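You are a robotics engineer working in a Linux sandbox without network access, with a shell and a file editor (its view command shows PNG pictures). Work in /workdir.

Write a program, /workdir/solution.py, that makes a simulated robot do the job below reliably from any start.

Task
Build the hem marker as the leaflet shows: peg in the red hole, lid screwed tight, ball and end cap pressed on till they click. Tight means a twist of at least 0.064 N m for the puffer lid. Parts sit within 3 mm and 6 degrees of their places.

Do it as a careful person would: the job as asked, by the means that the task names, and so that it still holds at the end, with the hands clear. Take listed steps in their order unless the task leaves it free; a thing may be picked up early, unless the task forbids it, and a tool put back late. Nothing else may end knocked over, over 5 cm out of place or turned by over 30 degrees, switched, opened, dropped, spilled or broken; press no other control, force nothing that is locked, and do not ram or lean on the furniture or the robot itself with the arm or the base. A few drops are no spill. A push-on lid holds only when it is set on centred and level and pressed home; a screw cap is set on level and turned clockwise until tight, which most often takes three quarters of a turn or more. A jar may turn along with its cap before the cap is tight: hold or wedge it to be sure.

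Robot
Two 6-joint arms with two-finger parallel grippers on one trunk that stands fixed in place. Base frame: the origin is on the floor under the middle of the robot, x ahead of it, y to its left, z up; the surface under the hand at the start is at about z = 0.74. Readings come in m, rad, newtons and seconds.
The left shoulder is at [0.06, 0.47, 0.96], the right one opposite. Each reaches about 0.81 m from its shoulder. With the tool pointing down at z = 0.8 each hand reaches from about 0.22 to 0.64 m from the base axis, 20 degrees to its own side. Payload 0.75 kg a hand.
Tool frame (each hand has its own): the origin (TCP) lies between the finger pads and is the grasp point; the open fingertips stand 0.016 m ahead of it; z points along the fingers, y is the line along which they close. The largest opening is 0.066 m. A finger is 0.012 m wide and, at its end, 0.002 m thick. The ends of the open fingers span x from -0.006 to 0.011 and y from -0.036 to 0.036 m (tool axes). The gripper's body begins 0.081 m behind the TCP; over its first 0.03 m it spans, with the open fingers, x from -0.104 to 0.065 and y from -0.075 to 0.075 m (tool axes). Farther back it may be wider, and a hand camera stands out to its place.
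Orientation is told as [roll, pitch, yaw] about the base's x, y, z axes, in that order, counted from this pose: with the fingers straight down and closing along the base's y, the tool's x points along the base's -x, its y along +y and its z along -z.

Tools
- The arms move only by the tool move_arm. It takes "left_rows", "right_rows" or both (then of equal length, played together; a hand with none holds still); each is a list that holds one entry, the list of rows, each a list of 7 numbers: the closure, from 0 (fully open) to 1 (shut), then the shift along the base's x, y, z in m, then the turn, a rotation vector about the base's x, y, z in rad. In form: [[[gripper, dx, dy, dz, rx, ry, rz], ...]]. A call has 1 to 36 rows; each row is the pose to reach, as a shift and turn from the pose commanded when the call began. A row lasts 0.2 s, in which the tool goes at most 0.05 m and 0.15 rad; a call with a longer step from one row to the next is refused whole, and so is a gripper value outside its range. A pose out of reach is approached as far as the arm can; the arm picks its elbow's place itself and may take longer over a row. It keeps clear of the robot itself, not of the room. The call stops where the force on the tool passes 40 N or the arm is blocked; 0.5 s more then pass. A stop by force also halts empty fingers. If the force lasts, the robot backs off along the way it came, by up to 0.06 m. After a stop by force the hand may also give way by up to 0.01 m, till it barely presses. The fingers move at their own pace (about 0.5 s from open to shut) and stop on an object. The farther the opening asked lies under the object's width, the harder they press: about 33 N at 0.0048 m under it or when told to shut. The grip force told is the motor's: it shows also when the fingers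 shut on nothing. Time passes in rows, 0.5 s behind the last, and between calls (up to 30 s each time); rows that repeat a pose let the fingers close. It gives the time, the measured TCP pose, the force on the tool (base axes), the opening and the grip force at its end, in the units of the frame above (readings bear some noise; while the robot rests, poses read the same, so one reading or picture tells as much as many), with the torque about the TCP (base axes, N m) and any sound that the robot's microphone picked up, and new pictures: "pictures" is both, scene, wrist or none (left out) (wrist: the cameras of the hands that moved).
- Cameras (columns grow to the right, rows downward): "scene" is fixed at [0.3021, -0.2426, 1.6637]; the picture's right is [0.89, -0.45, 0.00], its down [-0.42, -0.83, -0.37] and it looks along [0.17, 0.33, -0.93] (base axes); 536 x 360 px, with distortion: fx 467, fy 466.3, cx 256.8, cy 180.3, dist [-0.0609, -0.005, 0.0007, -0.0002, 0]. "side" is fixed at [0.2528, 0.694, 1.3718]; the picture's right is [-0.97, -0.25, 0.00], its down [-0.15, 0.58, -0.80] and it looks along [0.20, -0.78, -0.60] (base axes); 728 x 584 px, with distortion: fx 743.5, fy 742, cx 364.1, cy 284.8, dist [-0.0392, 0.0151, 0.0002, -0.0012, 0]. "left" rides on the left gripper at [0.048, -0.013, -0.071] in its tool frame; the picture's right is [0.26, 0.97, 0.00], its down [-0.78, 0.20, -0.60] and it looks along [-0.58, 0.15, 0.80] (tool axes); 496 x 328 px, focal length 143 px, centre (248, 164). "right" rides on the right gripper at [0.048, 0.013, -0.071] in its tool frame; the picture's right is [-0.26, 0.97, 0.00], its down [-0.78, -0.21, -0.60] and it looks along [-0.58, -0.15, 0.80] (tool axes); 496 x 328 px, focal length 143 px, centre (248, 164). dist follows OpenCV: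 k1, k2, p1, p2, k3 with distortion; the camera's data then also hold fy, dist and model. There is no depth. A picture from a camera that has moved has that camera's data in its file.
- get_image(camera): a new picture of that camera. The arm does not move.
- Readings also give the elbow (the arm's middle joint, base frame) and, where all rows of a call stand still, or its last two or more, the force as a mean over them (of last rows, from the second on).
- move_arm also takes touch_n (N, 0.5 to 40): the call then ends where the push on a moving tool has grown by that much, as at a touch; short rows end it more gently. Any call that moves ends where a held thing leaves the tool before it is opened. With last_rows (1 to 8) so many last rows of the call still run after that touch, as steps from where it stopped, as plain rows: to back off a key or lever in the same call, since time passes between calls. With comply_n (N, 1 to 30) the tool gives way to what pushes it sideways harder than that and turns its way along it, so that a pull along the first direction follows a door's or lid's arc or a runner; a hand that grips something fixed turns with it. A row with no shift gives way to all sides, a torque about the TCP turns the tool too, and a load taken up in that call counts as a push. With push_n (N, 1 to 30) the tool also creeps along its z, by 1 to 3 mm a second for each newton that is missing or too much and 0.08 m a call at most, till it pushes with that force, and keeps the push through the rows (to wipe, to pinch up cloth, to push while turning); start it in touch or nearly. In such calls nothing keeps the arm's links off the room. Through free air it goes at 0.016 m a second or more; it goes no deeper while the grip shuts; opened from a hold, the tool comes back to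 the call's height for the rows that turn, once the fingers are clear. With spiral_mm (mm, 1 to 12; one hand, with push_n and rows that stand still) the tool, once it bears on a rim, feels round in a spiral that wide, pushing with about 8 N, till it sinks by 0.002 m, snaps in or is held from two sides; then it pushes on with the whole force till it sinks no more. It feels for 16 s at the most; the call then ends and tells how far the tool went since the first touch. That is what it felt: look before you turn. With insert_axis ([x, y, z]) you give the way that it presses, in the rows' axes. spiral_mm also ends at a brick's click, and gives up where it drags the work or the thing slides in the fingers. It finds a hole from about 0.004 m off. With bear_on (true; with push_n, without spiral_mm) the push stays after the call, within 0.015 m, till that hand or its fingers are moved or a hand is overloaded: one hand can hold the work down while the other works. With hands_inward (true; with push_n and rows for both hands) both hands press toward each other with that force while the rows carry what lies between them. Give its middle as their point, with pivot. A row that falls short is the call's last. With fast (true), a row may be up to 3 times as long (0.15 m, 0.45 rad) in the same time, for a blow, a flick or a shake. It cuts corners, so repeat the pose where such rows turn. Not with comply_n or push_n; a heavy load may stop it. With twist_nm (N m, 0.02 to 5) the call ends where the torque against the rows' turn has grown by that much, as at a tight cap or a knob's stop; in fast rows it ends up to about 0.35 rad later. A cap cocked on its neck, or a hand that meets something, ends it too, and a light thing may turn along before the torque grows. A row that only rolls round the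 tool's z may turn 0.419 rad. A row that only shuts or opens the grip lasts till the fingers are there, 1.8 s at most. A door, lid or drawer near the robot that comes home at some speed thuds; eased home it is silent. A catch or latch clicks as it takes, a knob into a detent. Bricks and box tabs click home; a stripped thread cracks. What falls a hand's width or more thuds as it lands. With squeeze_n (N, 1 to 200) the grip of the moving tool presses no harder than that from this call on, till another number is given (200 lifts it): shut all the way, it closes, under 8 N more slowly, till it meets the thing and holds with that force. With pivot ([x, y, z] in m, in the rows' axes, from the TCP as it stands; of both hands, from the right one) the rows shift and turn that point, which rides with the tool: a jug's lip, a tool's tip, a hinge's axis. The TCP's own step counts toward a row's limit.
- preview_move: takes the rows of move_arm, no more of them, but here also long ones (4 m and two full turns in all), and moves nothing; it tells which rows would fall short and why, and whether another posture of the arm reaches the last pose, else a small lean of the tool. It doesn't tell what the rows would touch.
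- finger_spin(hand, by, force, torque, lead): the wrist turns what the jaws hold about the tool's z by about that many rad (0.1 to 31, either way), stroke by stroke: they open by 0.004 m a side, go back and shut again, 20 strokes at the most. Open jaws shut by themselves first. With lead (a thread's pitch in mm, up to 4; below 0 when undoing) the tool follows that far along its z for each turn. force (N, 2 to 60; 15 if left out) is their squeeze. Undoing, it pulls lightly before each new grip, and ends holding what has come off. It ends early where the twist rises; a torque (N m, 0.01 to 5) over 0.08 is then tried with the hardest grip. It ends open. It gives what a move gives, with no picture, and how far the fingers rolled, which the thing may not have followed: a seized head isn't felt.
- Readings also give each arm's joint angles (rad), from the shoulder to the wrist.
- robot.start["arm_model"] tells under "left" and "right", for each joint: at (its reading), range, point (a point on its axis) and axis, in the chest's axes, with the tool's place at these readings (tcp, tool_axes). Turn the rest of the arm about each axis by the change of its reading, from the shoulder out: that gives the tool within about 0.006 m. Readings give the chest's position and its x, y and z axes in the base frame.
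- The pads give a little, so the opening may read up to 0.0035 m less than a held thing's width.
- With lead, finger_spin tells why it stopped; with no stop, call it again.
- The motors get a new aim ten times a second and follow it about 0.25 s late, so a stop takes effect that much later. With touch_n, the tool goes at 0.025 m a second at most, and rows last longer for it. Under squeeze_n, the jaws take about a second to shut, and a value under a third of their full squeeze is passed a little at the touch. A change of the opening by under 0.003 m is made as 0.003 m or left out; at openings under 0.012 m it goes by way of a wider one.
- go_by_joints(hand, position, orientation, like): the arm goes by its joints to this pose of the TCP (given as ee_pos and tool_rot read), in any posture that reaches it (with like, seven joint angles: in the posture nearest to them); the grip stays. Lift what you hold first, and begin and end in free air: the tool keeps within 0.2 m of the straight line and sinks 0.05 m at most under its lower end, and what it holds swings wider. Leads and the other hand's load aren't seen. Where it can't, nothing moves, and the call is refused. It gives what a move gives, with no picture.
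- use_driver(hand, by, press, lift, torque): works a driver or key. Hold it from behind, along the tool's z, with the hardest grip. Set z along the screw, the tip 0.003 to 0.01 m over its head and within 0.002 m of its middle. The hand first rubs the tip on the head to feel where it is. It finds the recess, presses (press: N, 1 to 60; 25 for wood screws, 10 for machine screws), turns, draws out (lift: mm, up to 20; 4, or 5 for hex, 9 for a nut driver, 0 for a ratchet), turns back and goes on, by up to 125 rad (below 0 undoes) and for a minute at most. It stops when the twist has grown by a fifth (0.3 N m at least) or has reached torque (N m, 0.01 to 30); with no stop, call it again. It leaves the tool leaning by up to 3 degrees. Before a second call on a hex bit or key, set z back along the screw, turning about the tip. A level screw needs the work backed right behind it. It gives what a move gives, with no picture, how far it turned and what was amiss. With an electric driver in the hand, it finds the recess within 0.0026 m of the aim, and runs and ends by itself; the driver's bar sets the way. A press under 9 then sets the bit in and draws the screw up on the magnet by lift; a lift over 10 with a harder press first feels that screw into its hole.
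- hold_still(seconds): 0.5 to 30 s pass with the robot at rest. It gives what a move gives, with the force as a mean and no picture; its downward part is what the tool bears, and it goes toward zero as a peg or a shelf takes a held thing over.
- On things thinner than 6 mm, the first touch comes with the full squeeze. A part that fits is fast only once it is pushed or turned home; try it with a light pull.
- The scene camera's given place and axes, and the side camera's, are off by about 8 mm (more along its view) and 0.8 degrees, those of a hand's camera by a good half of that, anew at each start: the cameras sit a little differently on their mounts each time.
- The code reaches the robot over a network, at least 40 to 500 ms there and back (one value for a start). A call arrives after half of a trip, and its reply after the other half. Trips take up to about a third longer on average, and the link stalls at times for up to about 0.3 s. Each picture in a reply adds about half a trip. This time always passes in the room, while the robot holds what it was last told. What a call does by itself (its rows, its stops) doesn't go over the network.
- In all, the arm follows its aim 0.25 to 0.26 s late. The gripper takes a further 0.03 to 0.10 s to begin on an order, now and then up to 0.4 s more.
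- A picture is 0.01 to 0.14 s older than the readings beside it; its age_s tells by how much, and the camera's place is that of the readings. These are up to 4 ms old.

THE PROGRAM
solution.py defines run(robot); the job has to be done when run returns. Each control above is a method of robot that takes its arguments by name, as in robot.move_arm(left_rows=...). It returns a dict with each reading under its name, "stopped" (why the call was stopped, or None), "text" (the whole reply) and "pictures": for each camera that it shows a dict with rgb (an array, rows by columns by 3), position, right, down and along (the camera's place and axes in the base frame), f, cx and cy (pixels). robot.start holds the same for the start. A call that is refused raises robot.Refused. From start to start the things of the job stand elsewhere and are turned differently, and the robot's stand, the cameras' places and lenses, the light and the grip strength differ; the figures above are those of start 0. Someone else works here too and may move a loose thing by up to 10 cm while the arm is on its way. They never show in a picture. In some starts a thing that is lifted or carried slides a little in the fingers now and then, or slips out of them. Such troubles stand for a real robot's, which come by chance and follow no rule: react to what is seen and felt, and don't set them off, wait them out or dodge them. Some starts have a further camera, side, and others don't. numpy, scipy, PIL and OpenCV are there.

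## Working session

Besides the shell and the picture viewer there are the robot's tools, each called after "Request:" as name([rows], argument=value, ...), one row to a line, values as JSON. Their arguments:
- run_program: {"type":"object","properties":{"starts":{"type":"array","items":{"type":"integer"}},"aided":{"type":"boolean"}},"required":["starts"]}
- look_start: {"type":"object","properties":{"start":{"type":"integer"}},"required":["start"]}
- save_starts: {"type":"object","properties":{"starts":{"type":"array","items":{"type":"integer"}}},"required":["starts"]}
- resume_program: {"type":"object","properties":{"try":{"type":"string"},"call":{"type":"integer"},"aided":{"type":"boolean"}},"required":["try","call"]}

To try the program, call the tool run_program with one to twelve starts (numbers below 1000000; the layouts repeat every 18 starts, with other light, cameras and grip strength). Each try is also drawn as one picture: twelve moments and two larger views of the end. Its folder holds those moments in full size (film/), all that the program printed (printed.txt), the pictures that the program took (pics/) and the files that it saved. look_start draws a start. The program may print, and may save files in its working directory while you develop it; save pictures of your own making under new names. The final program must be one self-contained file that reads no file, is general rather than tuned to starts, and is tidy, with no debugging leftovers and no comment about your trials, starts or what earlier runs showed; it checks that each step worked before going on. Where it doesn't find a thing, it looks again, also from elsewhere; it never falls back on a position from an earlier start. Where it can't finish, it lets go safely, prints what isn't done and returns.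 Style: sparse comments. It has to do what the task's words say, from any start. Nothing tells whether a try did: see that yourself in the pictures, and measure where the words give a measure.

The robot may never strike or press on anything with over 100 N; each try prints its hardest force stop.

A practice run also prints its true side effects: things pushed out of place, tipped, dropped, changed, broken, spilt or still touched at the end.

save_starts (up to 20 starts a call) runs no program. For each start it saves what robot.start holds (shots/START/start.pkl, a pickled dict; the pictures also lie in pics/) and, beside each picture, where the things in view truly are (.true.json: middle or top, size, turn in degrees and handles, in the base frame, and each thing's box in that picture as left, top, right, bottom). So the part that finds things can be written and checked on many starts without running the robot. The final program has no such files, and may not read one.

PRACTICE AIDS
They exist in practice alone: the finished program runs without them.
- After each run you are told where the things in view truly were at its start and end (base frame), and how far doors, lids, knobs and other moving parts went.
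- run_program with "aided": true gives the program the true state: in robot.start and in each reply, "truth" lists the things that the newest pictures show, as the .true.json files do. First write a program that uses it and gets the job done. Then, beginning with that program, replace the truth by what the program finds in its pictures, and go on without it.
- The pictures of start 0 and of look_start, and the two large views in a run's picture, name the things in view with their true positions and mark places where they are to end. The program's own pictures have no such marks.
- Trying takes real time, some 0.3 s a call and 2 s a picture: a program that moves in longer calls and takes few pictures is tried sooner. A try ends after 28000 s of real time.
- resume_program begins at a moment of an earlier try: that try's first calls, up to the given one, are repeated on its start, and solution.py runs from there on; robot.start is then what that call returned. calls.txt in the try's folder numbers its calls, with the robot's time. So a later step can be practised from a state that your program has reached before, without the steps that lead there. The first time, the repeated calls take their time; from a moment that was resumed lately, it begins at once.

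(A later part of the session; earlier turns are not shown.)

```bash
cd /workdir; cat src/c_vision.py; cat dev/params.py
```

```text
# ---------------------------------------------------------------- vision

TABLE_RGB = np.array([95., 121., 99.])


def ramp(x, lo, hi):
    return np.clip((x - lo) / (hi - lo), 0, 1)


class View:
    """A picture, undistorted and balanced on the green table, and what is to be seen in it."""

    def __init__(self, picture, gain=None):
        rgb = np.asarray(picture['rgb'])[..., :3].astype(np.float32)
        self.f = np.array([picture['f'], picture.get('fy', picture['f'])], float)
        self.c = np.array([picture['cx'], picture['cy']], float) - 0.5
        if picture.get('dist') is not None:
            K = np.array([[self.f[0], 0, self.c[0]], [0, self.f[1], self.c[1]], [0, 0, 1]])
            rgb = cv2.undistort(rgb, K, np.asarray(picture['dist'], float))
        u, _, vt = np.linalg.svd(np.array([picture[k] for k in ('right', 'down', 'along')], float).T)
        self.told = frame(picture['position'], u @ vt)
        self.size = np.array(rgb.shape[1::-1])
        self.gain = self.balance(rgb, gain)
        self.rgb = rgb * self.gain
        soft = cv2.GaussianBlur(self.rgb, (0, 0), 0.6) + 8
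        self.light = np.log(soft.mean(2) / (TABLE_RGB.mean() + 8))
        self.red, self.blue = np.log(soft[..., 0] / soft[..., 1]), np.log(soft[..., 2] / soft[..., 1])
        self.maps = {}
        self.camera, self.bodies = [self.told], []

    @staticmethod
    def balance(rgb, gain):
        px = cv2.blur(rgb, (5, 5))[::3, ::3].reshape(-1, 3) + 1
        a, b = np.log(px[:, 0] / px[:, 1]), np.log(px[:, 2] / px[:, 1])
        green = (a < -0.09) & (b < -0.06) & (a + b < -0.3) & (a > -0.5) & (b > -0.5) & (px[:, 1] > 45)
        if green.mean() < 0.02:
            return np.ones(3, np.float32) if gain is None else gain
        return (TABLE_RGB / np.median(px[green], axis=0)).astype(np.float32)

    def like(self, colour):
        """How well each pixel fits a colour, from 0 to 1."""
        if colour not in self.maps:
            l, a, b = self.light, self.red, self.blue
            grey = ramp(np.hypot(a, b), 0.24, 0.13)
            self.maps[colour] = {
                'table': lambda: ramp(np.hypot(a + 0.22, b + 0.18), 0.19, 0.11) * ramp(l, -1.1, -0.8),
                'navy': lambda: ramp(b, -0.04, 0.14) * ramp(a, -0.04, -0.16),
                'sky': lambda: ramp(b, 0.0, 0.22) * ramp(a, -0.28, -0.45) * ramp(l, -0.75, -0.45),
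                'wood': lambda: ramp(a, -0.1, 0.1) * ramp(a, 0.55, 0.4) * ramp(b, -0.2, -0.42),
                'brass': lambda: ramp(a, -0.14, 0.06) * ramp(a, 0.6, 0.45) * ramp(b, -0.22, -0.55),
                'red': lambda: ramp(a, 0.1, 0.6) * ramp(b + 0.45 * a, -0.2, 0.1),
                'orange': lambda: ramp(a, 0.2, 0.65) * ramp(b, 0.0, -0.2),
                'white': lambda: grey * ramp(l, -0.45, 0.0),
                'steel': lambda: grey,
                'void': lambda: ramp(cv2.medianBlur((l * 60 + 160).clip(0, 255).astype(np.uint8), 21) / 60 - 160 / 60 - l, 0.08, 0.4),
                'black': lambda: ramp(l, -0.3, -0.65) * ramp(np.hypot(a, b), 0.28, 0.16),
            }[colour]().astype(np.float32)
        return self.maps[colour]

    def pixels(self, Xc):
        return Xc[..., :2] / np.maximum(Xc[..., 2:], 1e-4) * self.f + self.c

    def project(self, chain, X):
        return self.pixels(apply(inv(product(self.camera)) @ product(chain), X))

    def ray(self, uv):
        return np.r_[(np.asarray(uv) - self.c) / self.f, 1]


def sample(image, uv):
    flat = np.asarray(uv, np.float32).reshape(-1, 2)
    pad = -len(flat) % 256
    grid = np.vstack([flat, np.zeros((pad, 2), np.float32)]).reshape(-1, 256, 2)
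    out = cv2.remap(image, grid, None, cv2.INTER_LINEAR, borderMode=cv2.BORDER_REPLICATE)
    return out.reshape((-1,) + image.shape[2:])[:len(flat)].reshape(np.shape(uv)[:-1] + image.shape[2:])


class Pose:
    """An estimate of a pose, with what is believed of it before the pictures at hand."""

    def __init__(self, T, shift, twist):
        self.T = T
        self.loosen(shift, twist)

    def loosen(self, shift, twist):
        self.mean = self.T.copy()
        self.info = np.diag(1 / np.r_[np.broadcast_to(shift, 3), np.broadcast_to(twist, 3)] ** 2)

    def rest_on(self, shift, twist):
        """Free to slide and turn on a level top, and little else."""
        self.loosen((shift, shift, 0.15 * MM), (0.1 * DEG, 0.1 * DEG, twist))
        R = np.kron(np.eye(2), self.T[:3, :3])
        self.info = R.T @ self.info @ R


def product(chain):
    T = np.eye(4)
    for link in chain:
        T = T @ (link.T if isinstance(link, Pose) else link)
    return T


class Body:
    """A shape at the end of a chain of poses; one that is not fitted only hides others."""

    def __init__(self, name, shape, chain, fitted=True, grow=0.3 * MM):
        self.name, self.shape, self.chain, self.fitted, self.grow = name, shape, chain, fitted, grow


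class Outline:
    """Points along the edges of a body that a view should show."""

    def __init__(self, view, body, spacing=2.0):
        self.view, self.body = view, body
        to_world = product(view.camera)
        M = inv(to_world) @ product(body.chain)
        eye = inv(M)[:3, 3]
        rows = []
        for k, piece in enumerate(body.shape):
            ends, rim = piece.edges(eye)
            a, b = piece.points[ends[:, 0]], piece.points[ends[:, 1]]
            ca, cb = apply(M, a), apply(M, b)
            length = np.linalg.norm(view.pixels(ca) - view.pixels(cb), axis=1)
            front = np.maximum(ca[:, 2], cb[:, 2]) > 0.01
            count = np.where(front, np.clip(np.round(length / spacing), 1, 80), 0).astype(int)
            i = np.repeat(np.arange(len(ends)), count)
            t = (np.arange(len(i)) - np.repeat(np.cumsum(count) - count, count) + 0.5) / count[i]
            weight = np.minimum(length[i] / count[i] / spacing, 1)
            rows.append(np.c_[a[i] + (b - a)[i] * t[:, None], (b - a)[i], np.tile(piece.centre, (len(i), 1)),
                              weight, rim[i], np.full(len(i), k), ends[i], t])
        rows = np.vstack(rows)
        Xc = apply(M, rows[:, :3])
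        uv = view.pixels(Xc)
        rows = rows[(Xc[:, 2] > 0.015) & (uv > 3).all(1) & (uv < view.size - 4).all(1)]
        for other in view.bodies:
            N = inv(product(other.chain)) @ to_world
            for k, piece in enumerate(other.shape):
                if len(rows) and isinstance(piece, Solid):
                    hidden = piece.hides(N[:3, 3], apply(N @ M, rows[:, :3]), -0.1 * MM if other is body else other.grow)
                    rows = rows[~hidden | ((rows[:, 11] == k) & (other is body))]
        self.rows, self.X = rows, rows[:, :3]
        self.weight, self.rim, self.piece = rows[:, 9], rows[:, 10] > 0, rows[:, 11].astype(int)
        Xc = apply(M, self.X)
        self.uv = view.pixels(Xc)
        along = view.pixels(apply(M, self.X + rows[:, 3:6] * 1e-3)) - self.uv
        normal = along[:, ::-1] * (1, -1) / (np.linalg.norm(along, axis=1, keepdims=True) + 1e-12)
        inward = view.pixels(apply(M, self.X + (rows[:, 6:9] - self.X) * 1e-3)) - self.uv
        self.normal = normal * np.where((normal * inward).sum(1) > 0, -1, 1)[:, None]
        self.target, self.trust = self.uv, np.zeros(len(rows))

    def contrast(self, uv, reach=1.4):
        """At places uv (points by candidates by 2): how much more of its colour lies inside than outside."""
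        out = np.zeros(uv.shape[:2], np.float32)
        colours = np.array([str(piece.colour) for piece in self.body.shape])[self.piece]
        for colour in set(colours[self.rim]):
            i = self.rim & (colours == colour)
            step, like = self.normal[i, None] * reach, self.view.like(colour)
            out[i] = sample(like, uv[i] - step) - sample(like, uv[i] + step)
        return out

    def thin_out(self, most=200):
        pick = np.nonzero(self.rim)[0]
        pick = pick[::len(pick) // most + 1]
        for name in ('rows', 'X', 'weight', 'rim', 'piece', 'uv', 'normal', 'target', 'trust'):
            setattr(self, name, getattr(self, name)[pick])
        return self.weight.sum() >= 4

    def slide(self, radius):
        """Finds the shift of the whole outline in the picture that fits best."""
        if not self.thin_out():
            return 0.0
        step = max(1.0, radius / 14)
        g = np.arange(-radius, radius + 0.1, step)
        shifts = np.stack(np.meshgrid(g, g), -1).reshape(-1, 2)
        fit = self.weight @ self.contrast(self.uv[:, None] + shifts, 1.0 + 0.6 * step) / self.weight.sum()
        best = np.argmax(fit * (1 - 0.15 * (shifts ** 2).sum(1) / radius ** 2))
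        self.target = self.uv + shifts[best]
        self.trust = self.weight * ramp(fit[best], 0.08, 0.25)
        return float(fit[best])

    def snap(self, radius):
        """Finds for each point the nearest fitting edge in the picture."""
        if not len(self.uv):
            return
        s = np.arange(-radius - 1, radius + 1.01, 0.5)
        line = self.uv[:, None] + self.normal[:, None] * s[:, None]
        side = self.normal[:, None, ::-1] * (0.7, -0.7)
        rgb = (sample(self.view.rgb, line + side) + sample(self.view.rgb, line - side)) / 2
        slope = np.linalg.norm(rgb[:, 2:] - rgb[:, :-2], axis=2)
        level = rgb[:, 1:-1].mean(2)[:, 1:-1]
        before, mid, after = slope[:, :-2], slope[:, 1:-1], slope[:, 2:]
        s = s[2:-2]
        strength = ramp(mid / (level + 25), 0.03, 0.22) * (mid >= before) * (mid > after)
        match = np.where(self.rim[:, None], 0.35 + 0.65 * ramp(self.contrast(line[:, 2:-2]), -0.05, 0.45), 0.7)
        worth = np.sqrt(strength) * match
        i, k = np.arange(len(line)), np.argmax(worth * np.exp(-0.7 * (s / radius) ** 2), axis=1)
        bend = np.minimum(before + after - 2 * mid, -1e-6)[i, k]
        offset = s[k] + 0.25 * np.clip((before - after)[i, k] / bend, -2, 2)
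        self.target = self.uv + self.normal * offset[:, None]
        self.trust = self.weight * worth[i, k]

    def equations(self):
        """Misses along the normals in pixels, and their change with each pose in the chains."""
        view = self.view
        C, X = product(view.camera), apply(product(self.body.chain), self.X)
        Xc = apply(inv(C), X)
        miss = ((view.pixels(Xc) - self.target) * self.normal).sum(1)
        g = self.normal * view.f / Xc[:, 2:]
        g = np.c_[g, -(g * Xc[:, :2]).sum(1) / Xc[:, 2]] @ C[:3, :3].T
        slopes = {}
        for sign, chain in ((1, self.body.chain), (-1, view.camera)):
            for k, link in enumerate(chain):
                if isinstance(link, Pose):
                    W = product(chain[:k + 1])
                    local = g @ W[:3, :3]
                    slopes[link] = slopes.get(link, 0) + sign * np.c_[local, np.cross(apply(inv(W), X), local)]
        return miss, slopes

    def quality(self):
        """The share of the outline that lies on an edge of the picture."""
        if not len(self.uv):
            return 0.0
        hit = (np.abs(self.equations()[0]) < 0.9) & (self.trust > 0.25 * self.weight)
        share = self.weight * np.where(self.rim, 1, 0.3)
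        return float(share @ hit / share.sum())


def adjust(outlines, free, tolerance, noise=0.8, rounds=3):
    """Moves the free poses so that the outlines meet their targets; returns the covariance."""
    slot = {pose: slice(6 * k, 6 * k + 6) for k, pose in enumerate(free)}
    for _ in range(rounds):
        H, b = np.zeros((6 * len(free),) * 2), np.zeros(6 * len(free))
        for pose, k in slot.items():
            H[k, k] += pose.info
            b[k] -= pose.info @ gap(pose.mean, pose.T)
        for outline in outlines:
            if not outline.trust.any():
                continue
            miss, slopes = outline.equations()
            w = outline.trust / (1 + (miss / tolerance) ** 2) ** 2 / noise ** 2 / (1 + outline.trust.sum() / 200)
            J = np.zeros((len(miss), len(b)))
            for pose, slope in slopes.items():
                if pose in slot:
                    J[:, slot[pose]] = slope
            H += J.T @ (J * w[:, None])
            b -= J.T @ (w * miss)
        step = np.linalg.solve(H, b)
        for pose, k in slot.items():
            pose.T = nudge(pose.T, step[k])
    return np.linalg.inv(H)


def hunt(views, pose, spread, count=2500):
    """Searches widely round a pose for where the outlines fit the colours best; returns that fit."""
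    spread, rng, best = np.array(spread, float), np.random.default_rng(0), 0.0
    for reach in (2.2, 1.6, 1.3):
        tries = rng.uniform(-1, 1, (count, 6)) * spread
        tries[0] = 0
        total, weight, centre = 0, 1e-9, pose.T
        for view in views:
            for body in view.bodies:
                if not (body.fitted and any(link is pose for link in body.chain + view.camera)):
                    continue
                outline = Outline(view, body)
                if outline.thin_out():
                    slope = []
                    for xi in np.eye(6) * 1e-4:
                        pose.T = nudge(centre, xi)
                        slope.append(view.project(body.chain, outline.X) - outline.uv)
                    pose.T = centre
                    uv = outline.uv[:, None] + np.tensordot(tries * 1e4, slope, 1).transpose(1, 0, 2)
                    total, weight = total + outline.weight @ outline.contrast(uv, reach), weight + outline.weight.sum()
        pose.T, best = nudge(centre, tries[np.argmax(total)]), float(np.max(total) / weight)
        spread, count = spread * 0.3, 500
    return best


def fit(views, free, slides=(), snaps=(4, 3, 2, 1.5, 1.5)):
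    """Fits the free poses to the views, coarsely by colour, then by edges."""
    for k, radius in enumerate(tuple(slides) + tuple(snaps)):
        outlines = [Outline(view, body) for view in views for body in view.bodies if body.fitted]
        for outline in outlines:
            outline.slide(radius) if k < len(slides) else outline.snap(radius)
        cover = adjust(outlines, free, radius * (0.7 if k < len(slides) else 0.6), 2.5 if k < len(slides) else 0.8)
    return outlines, cover
import numpy as np
P = dict(
 f_h0=8., f_r=10., f_ux=61., f_uy=41., f_h1=18., f_sx=-30., f_ox=15.5, f_oy=11.5, f_ix=10.5, f_iy=6.5, f_h=40., f_lx=27., f_ly=-27., f_lw=29., f_lh=9., f_bx=65., f_by=45.,
 r_w=10., r_t=6., r_l=190., r_sr=3., r_sl=198., r_h0=55., r_h1=77., r_h2=100., r_hr=3., r_ring=6.,
 p_r=8., p_h=12., p_cr=4.5, p_ch=16., p_pr=2.7, p_l=43., p_tr=1.8,
 s_ox=13.5, s_oy=9.5, s_ix=10.5, s_iy=6.5, s_h=42., s_c=58., s_co=18.5, s_ci=15.5, s_ch=24., s_aw=5., s_a0=1., s_a1=14.,
 j_w=15., j_h=35., j_nr=11., j_nh=44., j_br=8., j_x1=36., j_y0=4., j_y1=11., j_z0=26., j_z1=32.,
 c_r=7., c_l=44., c_tr=5.5, c_th=41., c_br=5.5, c_bh=3.,
 l_r=14.7, l_h=18., l_sr=3., l_sh=29.,
 b_r=19.3, b_z=30., b_l=20., b_nr=7.5, b_lr=8.5, b_lh=3.,
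 e_r=11., e_h=11., e_r1=8., e_h1=14.3, e_top=16.,
)
def shapes(P, G):
    box,lathe,oblong,both,Mark,Solid,circle,MM=[G[k] for k in 'box lathe oblong both Mark Solid circle MM'.split()]
    p=type('p',(),P); EY=np.array([0,1.,0]); EZ=np.array([0,0,1.])
    arc=[(sx*(p.f_bx-p.f_r+p.f_r*np.cos(a)),sy*(p.f_by-p.f_r+p.f_r*np.sin(a)),z) for sx in(-1,1) for sy in(-1,1) for a in np.linspace(0,np.pi/2,5) for z in (0,p.f_h0)]
    def hole(r,z,col=None,y=None): return Mark(circle(r,0,16)[:,[0,2,1]]+np.array([0,-p.r_t,z])*MM,-EY,col)
    S={}
    S['foot']=[Solid(np.array(arc)*MM,'navy'), box(both(p.f_ux),both(p.f_uy),(p.f_h0-1,p.f_h1),'navy'), box(both(p.f_ox,p.f_sx),both(p.f_oy),(p.f_h1,p.f_h),'navy'),
        oblong(both(p.f_ix,p.f_sx),both(p.f_iy),p.f_h), oblong(both(p.f_lw,p.f_lx),both(p.f_lh,p.f_ly),p.f_h1,'wood')]
    S['rule']=[box(both(p.r_w),both(p.r_t),(0,p.r_l),'wood'), lathe([(p.r_sr,p.r_l-1),(p.r_sr,p.r_sl)],'brass',12), hole(p.r_hr,p.r_h0),hole(p.r_hr,p.r_h1),hole(p.r_hr,p.r_h2),hole(p.r_ring,p.r_h1,'red')]
    S['peg']=[lathe([(p.p_r,0),(p.p_r,p.p_h)],'red'), lathe([(p.p_cr,p.p_h-1),(p.p_cr,p.p_ch)],'steel',16), lathe([(p.p_pr,p.p_ch-1),(p.p_pr,p.p_l-1.5),(p.p_tr,p.p_l)],'steel',12,creases=False)]
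    S['slider']=[box(both(p.s_ox),both(p.s_oy),(0,p.s_h),'black'), box(both(p.s_co,p.s_c),both(p.s_co),(0,p.s_ch),'black'), box((p.s_ox-1,p.s_c-p.s_co+1),both(p.s_aw),(p.s_a0,p.s_a1),'black'),
        oblong(both(p.s_ix),both(p.s_iy),p.s_h), oblong(both(p.s_ci,p.s_c),both(p.s_ci),p.s_ch)]
    S['puffer']=[box(both(p.j_w),both(p.j_w),(0,p.j_h),'white'), lathe([(p.j_nr,p.j_h-1),(p.j_nr,p.j_nh)],'white'), Mark(circle(p.j_br,p.j_nh),EZ),
        Solid(np.array([(x,s*y,z) for x,y in((p.j_w-0.5,p.j_y0),(p.j_x1,p.j_y1)) for s in(-1,1) for z in(p.j_z0,p.j_z1)])*MM,'brass')]
    S['cartridge']=[lathe([(p.c_br,0),(p.c_r,p.c_bh),(p.c_r,p.c_th),(p.c_tr,p.c_l)],'sky',creases=False)]
    S['lid']=[lathe([(p.l_r,0),(p.l_r,p.l_h)],'black',32), lathe([(p.l_sr,p.l_h-1),(p.l_sr,p.l_sh)],'brass',12,creases=False)]
    S['ball']=[lathe([(p.b_r*np.sin(a),p.b_z-p.b_l*np.cos(a)) for a in np.linspace(0.15,np.pi-0.15,16)],'orange',32,creases=False), lathe([(p.b_nr,1),(p.b_nr,14)],'orange',creases=False), lathe([(p.b_lr,0),(p.b_lr,p.b_lh)],'orange',creases=False)]
    S['cap']=[lathe([(p.e_r,0),(p.e_r,p.e_h),(p.e_r1,p.e_h1),(3,p.e_top)],'brass',creases=False)]
    return S
```

```bash
cd /workdir; for f in dev/base0.py dev/kin0.py dev/mv0.py dev/sheet.py dev/lib.py dev/fitfinger.py dev/fitparts.py; do echo "#### $f"; cat $f; done
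```

```text
#### dev/base0.py
import numpy as np, pickle, time
from scipy.spatial.transform import Rotation as Rot
R0 = np.diag([-1., 1., -1.])
def rv(v): return Rot.from_rotvec(v).as_matrix()
def lg(R): return Rot.from_matrix(R).as_rotvec()
def down(yaw=0., tilt=0., tdir=None):
    R = rv([0,0,yaw]) @ rv([0,tilt,0]) @ R0
    return R
class Rig:
    def __init__(s, robot):
        s.r = robot; s.o = robot.start; s.g = {'left':0., 'right':0.}; s.log=[]
    def pose(s, h):
        return np.array(s.o[h+'_ee_pos']), Rot.from_euler('xyz', s.o[h+'_tool_rot']).as_matrix() @ R0
    def rec(s, tag, o):
        s.o = o; s.log.append((tag, o)); return o
    def rel(s, h, dp, dr=(0,0,0), g=None, step=0.03, rstep=0.13, hold=0, tag='', **k):
        dp=np.array(dp,float); dr=np.array(dr,float)
        if g is not None: s.g[h]=g
        n = max(1, int(np.ceil(max(np.linalg.norm(dp)/step, np.linalg.norm(dr)/rstep))))
        rows = [[s.g[h], *(dp*(i+1)/n), *(dr*(i+1)/n)] for i in range(n)]
        rows += [rows[-1]]*hold
        o = s.r.move_arm(**{h+'_rows':[[list(map(float,r)) for r in rows]]}, **k)
        if o['stopped']: print('STOP', tag, o['stopped'])
        return s.rec(tag, o)
    def to(s, h, p, R, **k):
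        p0,Rc = s.pose(h)
        return s.rel(h, np.array(p)-p0, lg(R@Rc.T), **k)
    def pic(s, cam, tag=''):
        o = s.r.get_image(camera=cam)
        s.log.append((tag, o)); return o
    def save(s, name='log.pkl'):
        pickle.dump(s.log, open(name,'wb'))
def truth(o, name):
    for t in o['truth']:
        if t['name']==name: return t
#### dev/kin0.py
J6 = [0,1,3,4,5,6]
class Kin:
    def __init__(s, start, h):
        m = start['arm_model'][h]; c = np.array(start['chest position']); c=np.array([0,0,0.96])
        s.at = np.array(m['at'])[J6]; s.pt = np.array(m['point'])[J6] + c
        s.ax = np.array(m['axis'])[J6]; s.ax /= np.linalg.norm(s.ax,axis=1)[:,None]
        s.rng = np.array(m['range'])[J6]
        s.p = np.array(m['tcp']) + c; u,_,vt = np.linalg.svd(np.array(m['tool_axes']).T); s.R = u@vt
    def fk(s, q, jac=False):
        R = np.eye(3); t = np.zeros(3); ax=[]; pt=[]
        for i in range(6):
            ax.append(R@s.ax[i]); pt.append(R@s.pt[i]+t)
            Ri = rv(s.ax[i]*(q[i]-s.at[i])); t = t + R@(s.pt[i]-Ri@s.pt[i]); R = R@Ri
        p = R@s.p+t; Rt = R@s.R
        if not jac: return p, Rt
        ax=np.array(ax); pt=np.array(pt)
        return p, Rt, np.vstack([np.cross(ax, p-pt).T, ax.T])
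    def ik(s, p, R, q):
        q = np.array(q,float)
        for _ in range(60):
            p0,Rc,J = s.fk(q,True); e = np.r_[p-p0, lg(R@Rc.T)]
            if np.abs(e).max()<1e-6: break
            d = np.linalg.solve(J.T@J+1e-6*np.eye(6), J.T@e); q += d*min(1,0.3/np.abs(d).max())
        return q
#### dev/mv0.py
SH = {'left':np.array([0.06,0.47,0.96]), 'right':np.array([0.06,-0.47,0.96])}
class Arm0:
    def __init__(s, g, h):
        s.g=g; s.h=h; s.K=Kin(g.r.start,h); s.qc=s.q()
    def q(s):
        p,R = s.g.pose(s.h); return s.K.ik(p,R,np.array(s.g.o[s.h+'_joint angles'])[J6])
    def send(s, qs, grip=None, tag='', **k):
        if grip is not None: s.g.g[s.h]=grip
        while len(qs):
            part,qs = qs[:36],qs[36:]
            p0,Rc = s.K.fk(s.qc); rows=[]
            for q in part:
                p,R = s.K.fk(q); rows.append([float(s.g.g[s.h])]+list(map(float,p-p0))+list(map(float,lg(R@Rc.T))))
            o=s.g.rec(tag, s.g.r.move_arm(**{s.h+'_rows':[rows]}, **(k if not len(qs) else {}))); s.qc=np.array(part[-1])
            if o['stopped']: print('STOP',tag,o['stopped']); s.qc=s.q(); break
        return o
    def line(s, ways, hold=1, **k):
        q=s.qc.copy(); qs=[]; p0,Ra=s.K.fk(q)
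        for p,R in ways:
            w=lg(R@Ra.T); n=max(1,int(np.ceil(max(np.linalg.norm(p-p0)/0.04,np.linalg.norm(w)/0.13))))
            for i in range(n):
                q=s.K.ik(p0+(p-p0)*(i+1)/n, rv(w*(i+1)/n)@Ra, q); qs.append(q)
            p0,Ra=s.K.fk(q)
        return s.send(qs+[q]*hold, **k)
def radial(h,p,tilt,roll=0.):
    d=np.array(p)-SH[h]; az=np.arctan2(d[1],d[0])
    return rv([0,0,az])@rv([0,-tilt,0])@R0@rv([0,0,roll])
def reach(h,p,R): return np.linalg.norm(np.array(p)-0.2*R[:,2]-SH[h])
#### dev/sheet.py
import pickle,sys,numpy as np,cv2
def pics(run,tag=None):
    L=pickle.load(open(f'/workdir/runs/{run}/log.pkl','rb')); out=[]
    for t,o in L:
        for c,p in o.get('pictures',{}).items():
            if tag is None or t==tag: out.append((t,c,p,o))
    return out
def sheet(ims,cols,name):
    h,w=ims[0].shape[:2]; rows=(len(ims)+cols-1)//cols
    W=np.zeros((rows*h,cols*w,3),np.uint8)
    for i,im in enumerate(ims): W[(i//cols)*h:(i//cols+1)*h,(i%cols)*w:(i%cols+1)*w]=im
    cv2.imwrite(name,W[...,::-1])
def crop(im,cx,cy,r,s):
    M=np.array([[s,0,s*(r-cx)],[0,s,s*(r-cy)]],float)
    return cv2.warpAffine(im,M,(int(2*r*s),int(2*r*s)),flags=cv2.INTER_CUBIC)
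def gam(im,g=0.6): return (255*(im/255.)**g).astype(np.uint8)
#### dev/lib.py
import sys,glob,pickle,json,os
sys.path.insert(0,'/workdir/dev')
from sheet import *
def load(*mods):
    G={}
    for f in sorted(glob.glob('/workdir/src/*.py')):
        if not mods or os.path.basename(f)[0] in mods: exec(compile(open(f).read(),f,'exec'),G)
    return G
np.set_printoptions(suppress=True, precision=2, linewidth=180)
def draw(G,view,box=None,s=3,g=0.6,targets=False,bodies=None):
    x0,y0,x1,y1=box or (0,0,*view.size)
    M=np.array([[s,0,-s*x0+(s-1)/2],[0,s,-s*y0+(s-1)/2]],float)
    im=gam(np.clip(cv2.warpAffine(view.rgb,M,(int((x1-x0)*s),int((y1-y0)*s)),flags=cv2.INTER_CUBIC),0,255),g).copy()
    for b in bodies or view.bodies:
        o=G['Outline'](view,b,spacing=2.0)
        for uv,r in zip(o.uv,o.rim):
            u,v=np.round(M@np.r_[uv,1]).astype(int)
            cv2.rectangle(im,(u,v),(u+(s>2),v+(s>2)),((255,0,255) if r else (255,255,0)) if b.fitted else (0,255,255),-1)
    return im
def ba(G,views,free,P,names,make,radius,sig=2.0,P0=None,noise=0.6):
    """make(P)->dict of shapes; body.name keys into it. one linearisation."""
    S=make(P)
    for v in views:
        for b in v.bodies: b.shape=S[b.name]
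    outs=[G['Outline'](v,b) for v in views for b in v.bodies if b.fitted]
    for o in outs: o.snap(radius)
    D=[]
    for n in names:
        S2=make({**P,n:P[n]+0.01}); D.append({k:[(p2.points-p1.points)/0.01 for p1,p2 in zip(S[k],S2[k])] for k in S})
    act={k:[j for j,d in enumerate(D) if any(np.abs(x).max()>0 for x in d[k])] for k in S}
    slot={p:6*k for k,p in enumerate(free)}; n0=6*len(free); N=n0+len(names)
    H=np.zeros((N,N)); b=np.zeros(N); tot=[]
    for p,k in slot.items():
        H[k:k+6,k:k+6]+=p.info; b[k:k+6]-=p.info@G['gap'](p.mean,p.T)
    for j,n in enumerate(names):
        s=sig[n] if isinstance(sig,dict) else sig
        H[n0+j,n0+j]+=1/s**2; b[n0+j]-=(P[n]-(P0 or P)[n])/s**2
    for o in outs:
        if not o.trust.any(): continue
        last=G['Pose'](np.eye(4),1,1); ch=o.body.chain; o.body.chain=ch+[last]
        miss,sl=o.equations(); o.body.chain=ch
        w=o.trust/(1+(miss/(0.6*radius))**2)**2/noise**2/(1+o.trust.sum()/200)
        tot.append(np.abs(miss[o.trust>0.3]))
        cols=[];J=[]
        for p,s in sl.items():
            if p in slot: cols+=range(slot[p],slot[p]+6); J.append(s)
        g=sl[last][:,:3]; e=o.rows[:,12:14].astype(int); t=o.rows[:,14:15]
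        for j in act[o.body.name]:
            dX=np.zeros((len(g),3))
            for k,d in enumerate(D[j][o.body.name]):
                i=o.piece==k; dX[i]=d[e[i,0]]*(1-t[i])+d[e[i,1]]*t[i]
            cols.append(n0+j); J.append((g*dX).sum(1)[:,None])
        J=np.hstack(J); H[np.ix_(cols,cols)]+=J.T@(J*w[:,None]); b[cols]-=J.T@(w*miss)
    Hi=np.linalg.inv(H); x=Hi@b
    for p,k in slot.items(): p.T=G['nudge'](p.T,x[k:k+6])
    for j,n in enumerate(names): P[n]+=x[n0+j]
    tot=np.concatenate(tot)
    return np.median(tot),dict(zip(names,np.sqrt(np.diag(Hi)[n0:])))
#### dev/fitfinger.py
from lib import *
G=load('a','c'); globals().update(G)
P=dict(k=0.11,zt=17.,ax=8.3,bx=-0.8,tt=2.,cx=2.3,cz=0.4,dx=-18.2,dz=-51.5,nx=-22.5,nz=-50.,ix=10.7,iz=-40.,ox=18.9,oz=-34.6,oy=24.,far=27.,my=22.,mz=-30.,
  kx=16.,kz=-47.,kr=9.,cx0=-19.2,cx1=19.1,cy=8.,h1=-12.,h2=0.,h3=12.,hz=-58.6,hr=1.2)
def finger(P,sg):
    p=type('p',(),P); y=lambda z:(17-z)*p.k; m=np.array([1,sg,1])*MM
    def sol(pts,**k): return Solid(np.array(pts)*m,'black',creases=False,**k)
    face=lambda *pts:[(x,y(z),z) for x,z in pts]
    xm=lambda x0,z0,x1,z1:x0+(x1-x0)*(p.mz-z0)/(z1-z0)
    a=np.arange(16)*np.pi/8
    return [sol(face((p.bx,p.zt),(p.cx,p.cz),(p.dx,p.dz),(p.nx,p.nz))+[(p.bx,p.tt,p.zt),(p.dx,p.far,p.dz),(p.nx,p.far,p.nz),(xm(p.cx,p.cz,p.dx,p.dz),p.my,p.mz),(xm(p.bx,p.zt,p.nx,p.nz),p.my,p.mz)]),
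      sol(face((p.ax,p.zt),(p.bx,p.zt),(p.ix,p.iz),(p.ox,p.oz))+[(p.ax,p.tt,p.zt),(p.bx,p.tt,p.zt),(p.ox,p.oy,p.oz),(p.ix,p.oy,p.iz)]),
      sol([(p.kx+p.kr*np.cos(t),yy if yy else y(p.kz+p.kr*np.sin(t)),p.kz+p.kr*np.sin(t)) for t in a for yy in (0,p.far)]),
      sol([(x,yy,z) for x in (p.cx0,p.cx1) for yy in (p.cy,p.far) for z in (p.dz,-82)])]
def holes(P,sg):
    p=type('p',(),P); m=np.array([1,sg,1])*MM
    return [Mark((circle(p.hr,0,12)[:,[0,2,1]]/MM+[x,p.cy-0.05,p.hz])*m,[0,-sg,0],'void') for x in (p.h1,p.h2,p.h3)]
make=lambda P:{'f1':finger(P,1),'f-1':finger(P,-1),'h1':holes(P,1),'h-1':holes(P,-1)}
def mount(h):
    s=1 if h=='left' else -1
    R=np.array([[0.256*s,-0.7757,-0.577],[0.9667,0.2054*s,0.1527*s],[0,-0.5968,0.8024]]); u,_,vt=np.linalg.svd(R)
    return frame([0.048,-0.0127*s,-0.0707],u@vt)
def cal(vs,X):
    hunt(vs,X,[.009]*3+[0]*3)
    for v in vs: v.bodies[0].fitted=v.bodies[1].fitted=False
    a=hunt(vs,X,[.003,.003,.005]+[0]*3,6000)
    for v in vs: v.bodies[0].fitted=v.bodies[1].fitted=True
    o,c=fit(vs,[X],snaps=(3,3,2,2)); print('%.2f'%a,np.array([x.quality() for x in o[:4]]),end=' ')
if __name__=='__main__':
    P=pickle.load(open('/workdir/dev/finger.pkl','rb')) if len(sys.argv)>1 else {**P,'zt':16.5,'bx':-1.9,'ax':8.,'k':0.1,'nx':-24.6,'hr':1.0}; S=make(P); views=[]; free=[]
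    def addv(p,h,w,X):
        v=View(p); v.camera=[X]; v.bodies=[Body(f'f{s}',S[f'f{s}'],[frame([0,s*w/2,0])],grow=0) for s in(1,-1)]+[Body(f'h{s}',S[f'h{s}'],[frame([0,s*w/2,0])]) for s in(1,-1)]; views.append(v); return v
    for run in('006_start5','006_start6'):
        for h in('left','right'):
            X=Pose(mount(h),2.7*MM,0.27*DEG); free.append(X); vs=[addv(p,h,o[h+'_width'],X) for t,c,p,o in pics(run,'finger') if c==h and o[h+'_width']>0.004]
            cal(vs[:3],X); print(run,h,gap(X.mean,X.T)/([MM]*3+[DEG]*3))
    for i in range(0,18):
        d=pickle.load(open(f'/workdir/shots/{i}/start.pkl','rb'))
        for h in('left','right'):
            X=Pose(mount(h),2.7*MM,0.27*DEG); free.append(X); vs=[addv(d['pictures'][h],h,d[h+'_width'],X)]; cal(vs,X)
    P0=dict(P); sig={n:3. for n in P}; sig['k']=0.03; sig['tt']=0.2; sig['zt']=0.3
    for r in (4,4,3,3,2,2,1.5,1.5,1.5): m,sd=ba(G,views,free,P,list(P),make,r,sig,P0); print(r,round(m,3),end='; ')
    print({k:round(float(v),3 if k=='k' else 1) for k,v in P.items()}); pickle.dump(P,open('/workdir/dev/finger.pkl','wb'))
    g=np.array([gap(X.mean,X.T)/([MM]*3+[DEG]*3) for X in free]); print(g.mean(0),g.std(0))
    S=make(P)
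    sheet([draw(G,views[k],s=1.5) for k in (0,3,7,21)],2,'/workdir/v/a.png')
#### dev/fitparts.py
from lib import *
import fitfinger as FF, params
from scipy.spatial.transform import Rotation as Rot
G=FF.G; globals().update({k:v for k,v in G.items() if k[0]!='_'})
PF=pickle.load(open('/workdir/dev/finger.pkl','rb')); SF=FF.make(PF)
P=dict(params.P)
if os.path.exists('/workdir/dev/parts.pkl'): P.update(pickle.load(open('/workdir/dev/parts.pkl','rb')))
make=lambda P:{**params.shapes(P,G),**SF}
NM={'foot':'marker foot','rule':'marker rule','peg':'height peg','slider':'marker slider','puffer':'chalk puffer','cartridge':'chalk cartridge','lid':'puffer lid','ball':'puffer ball','cap':'end cap'}
MID={'foot':(0,0,20),'rule':(0,0,99),'peg':(0,0,21.5),'slider':(31.5,0,21),'puffer':(10.5,0,22),'cartridge':(0,0,22),'lid':(0,0,14.5),'ball':(0,0,25),'cap':(0,0,8)}
def truepose(n,t):
    R=turn([0,0,t['yaw']*DEG])
    if n=='rule': R=R@turn([-np.pi/2,0,0])
    if n=='ball': R=R@turn([np.pi/2,0,0]) if BALL>0 else R@turn([-np.pi/2,0,0])
    T=frame(np.array(t['centre'])-R@np.array(MID[n])*MM,R)
    if n not in('rule','ball'): T[2,3]=0.74
    return T
BALL=1
FIX=['f_bx','f_by','r_sl']
RADII=eval(os.environ.get('RADII','(6,6,5,4,3,2,2,1.5,1.5)'))
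R0=np.diag([-1.,1,-1])
def tool(o,h): return frame(o[h+'_ee_pos'],Rot.from_euler('xyz',o[h+'_tool_rot']).as_matrix()@R0)
def fingers(w,ch,fitted=False,hol=False):
    return [Body(f'{k}{s}',SF[f'{k}{s}'],ch+[frame([0,s*w/2,0])],fitted,grow=0 if fitted else 1.0*MM) for k in('fh' if hol else 'f') for s in(1,-1)]
def calib(items,h):
    X=Pose(FF.mount(h),5*MM,0.3*DEG); vs=[]
    for p,w in items:
        v=View(p); v.camera=[X]; v.bodies=fingers(w,[],True,True); vs.append(v)
    hunt(vs,X,[.01,.01,.015]+[0]*3,5000); FF.cal(vs,X); print(h,gap(X.mean,X.T)/([MM]*3+[DEG]*3)); return X
def setup(run,S):
    PP=pics(run); st=run.split('start')[1]
    T={}
    for t,c,p,o in PP:
        for x in o['truth']: T.setdefault(x['name'],x)
    poses={n:Pose(truepose(n,T[m]),1,1) for n,m in NM.items()}
    for n,p in poses.items():
        p.rest_on(0.5*MM,0.5*DEG)
        if n=='ball': p.loosen(0.6*MM,4*DEG)
    Xs={h:calib([(p,o[h+'_width']) for t,c,p,o in PP if c==h][1:16:5],h) for h in('left','right')}
    views=[]
    for t,c,p,o in PP:
        v=View(p); v.o=o; v.name=c; v.tag=t; v.run=run
        v.bodies=[Body(n,S[n],[poses[n]]) for n in NM]
        if c in Xs:
            v.H=Pose(tool(o,c),8*MM,4*DEG); v.camera=[v.H,Xs[c].T]; v.bodies+=fingers(o[c+'_width'],[v.H])
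            for b in v.bodies[9:]: b.chain=b.chain
        else: v.H=Pose(v.told,10*MM,0.6*DEG); v.camera=[v.H]
        outs,_=fit([v],[v.H],slides=(24,12,6,3)); v.q={x.body.name:(x.quality(),x.weight.sum()) for x in outs}
        v.Q=sum(a*b for a,b in v.q.values())/sum(b for a,b in v.q.values())
        views.append(v)
    return views,poses
if __name__=='__main__':
    S=make(P); allv=[]; free=[]
    for run in sys.argv[1:]:
        views,poses=setup(run,S); print(np.array([v.Q for v in views]))
        allv+=views; free+=list(poses.values())
    allv=[v for v in allv if v.Q>0.38]; free+=[v.H for v in allv]
    names=[n for n in P if n not in FIX]; P0=dict(P)
    for r in RADII: m,sd=ba(G,allv,free,P,names,make,r,4.0,P0); print(r,round(m,3),end='; ',flush=True)
    print(); print(' '.join(f'{n}={P[n]:.2f}({sd.get(n,0):.2f})' for n in P)); pickle.dump(P,open('/workdir/dev/parts.pkl','wb'))
    S=make(P)
    for v in allv:
        for b in v.bodies: b.shape=S[b.name]
    pickle.dump([(v.name,v.tag,v.o,v.H.mean,v.H.T,v.Q,v.run) for v in allv],open('/workdir/dev/hands.pkl','wb'))
    ims=[]
    for n,r in (('foot',80),('slider',55),('puffer',35),('peg',28),('lid',25),('ball',35),('cap',18),('cartridge',25),('rule',60)):
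        vs=[v for v in allv if v.tag==NM[n] and v.run==sys.argv[1]]
        for v in (vs[1],vs[3]):
            b=[b for b in v.bodies if b.name==n][0]; u=v.project(b.chain,np.array(MID[n])*MM).round()
            ims.append(cv2.resize(draw(G,v,(u[0]-r,u[1]-r,u[0]+r,u[1]+r),s=300/2/r*1.0001,bodies=[b]),(300,300))[::-1,::-1])
    sheet(ims,6,'/workdir/v/a.png')
```

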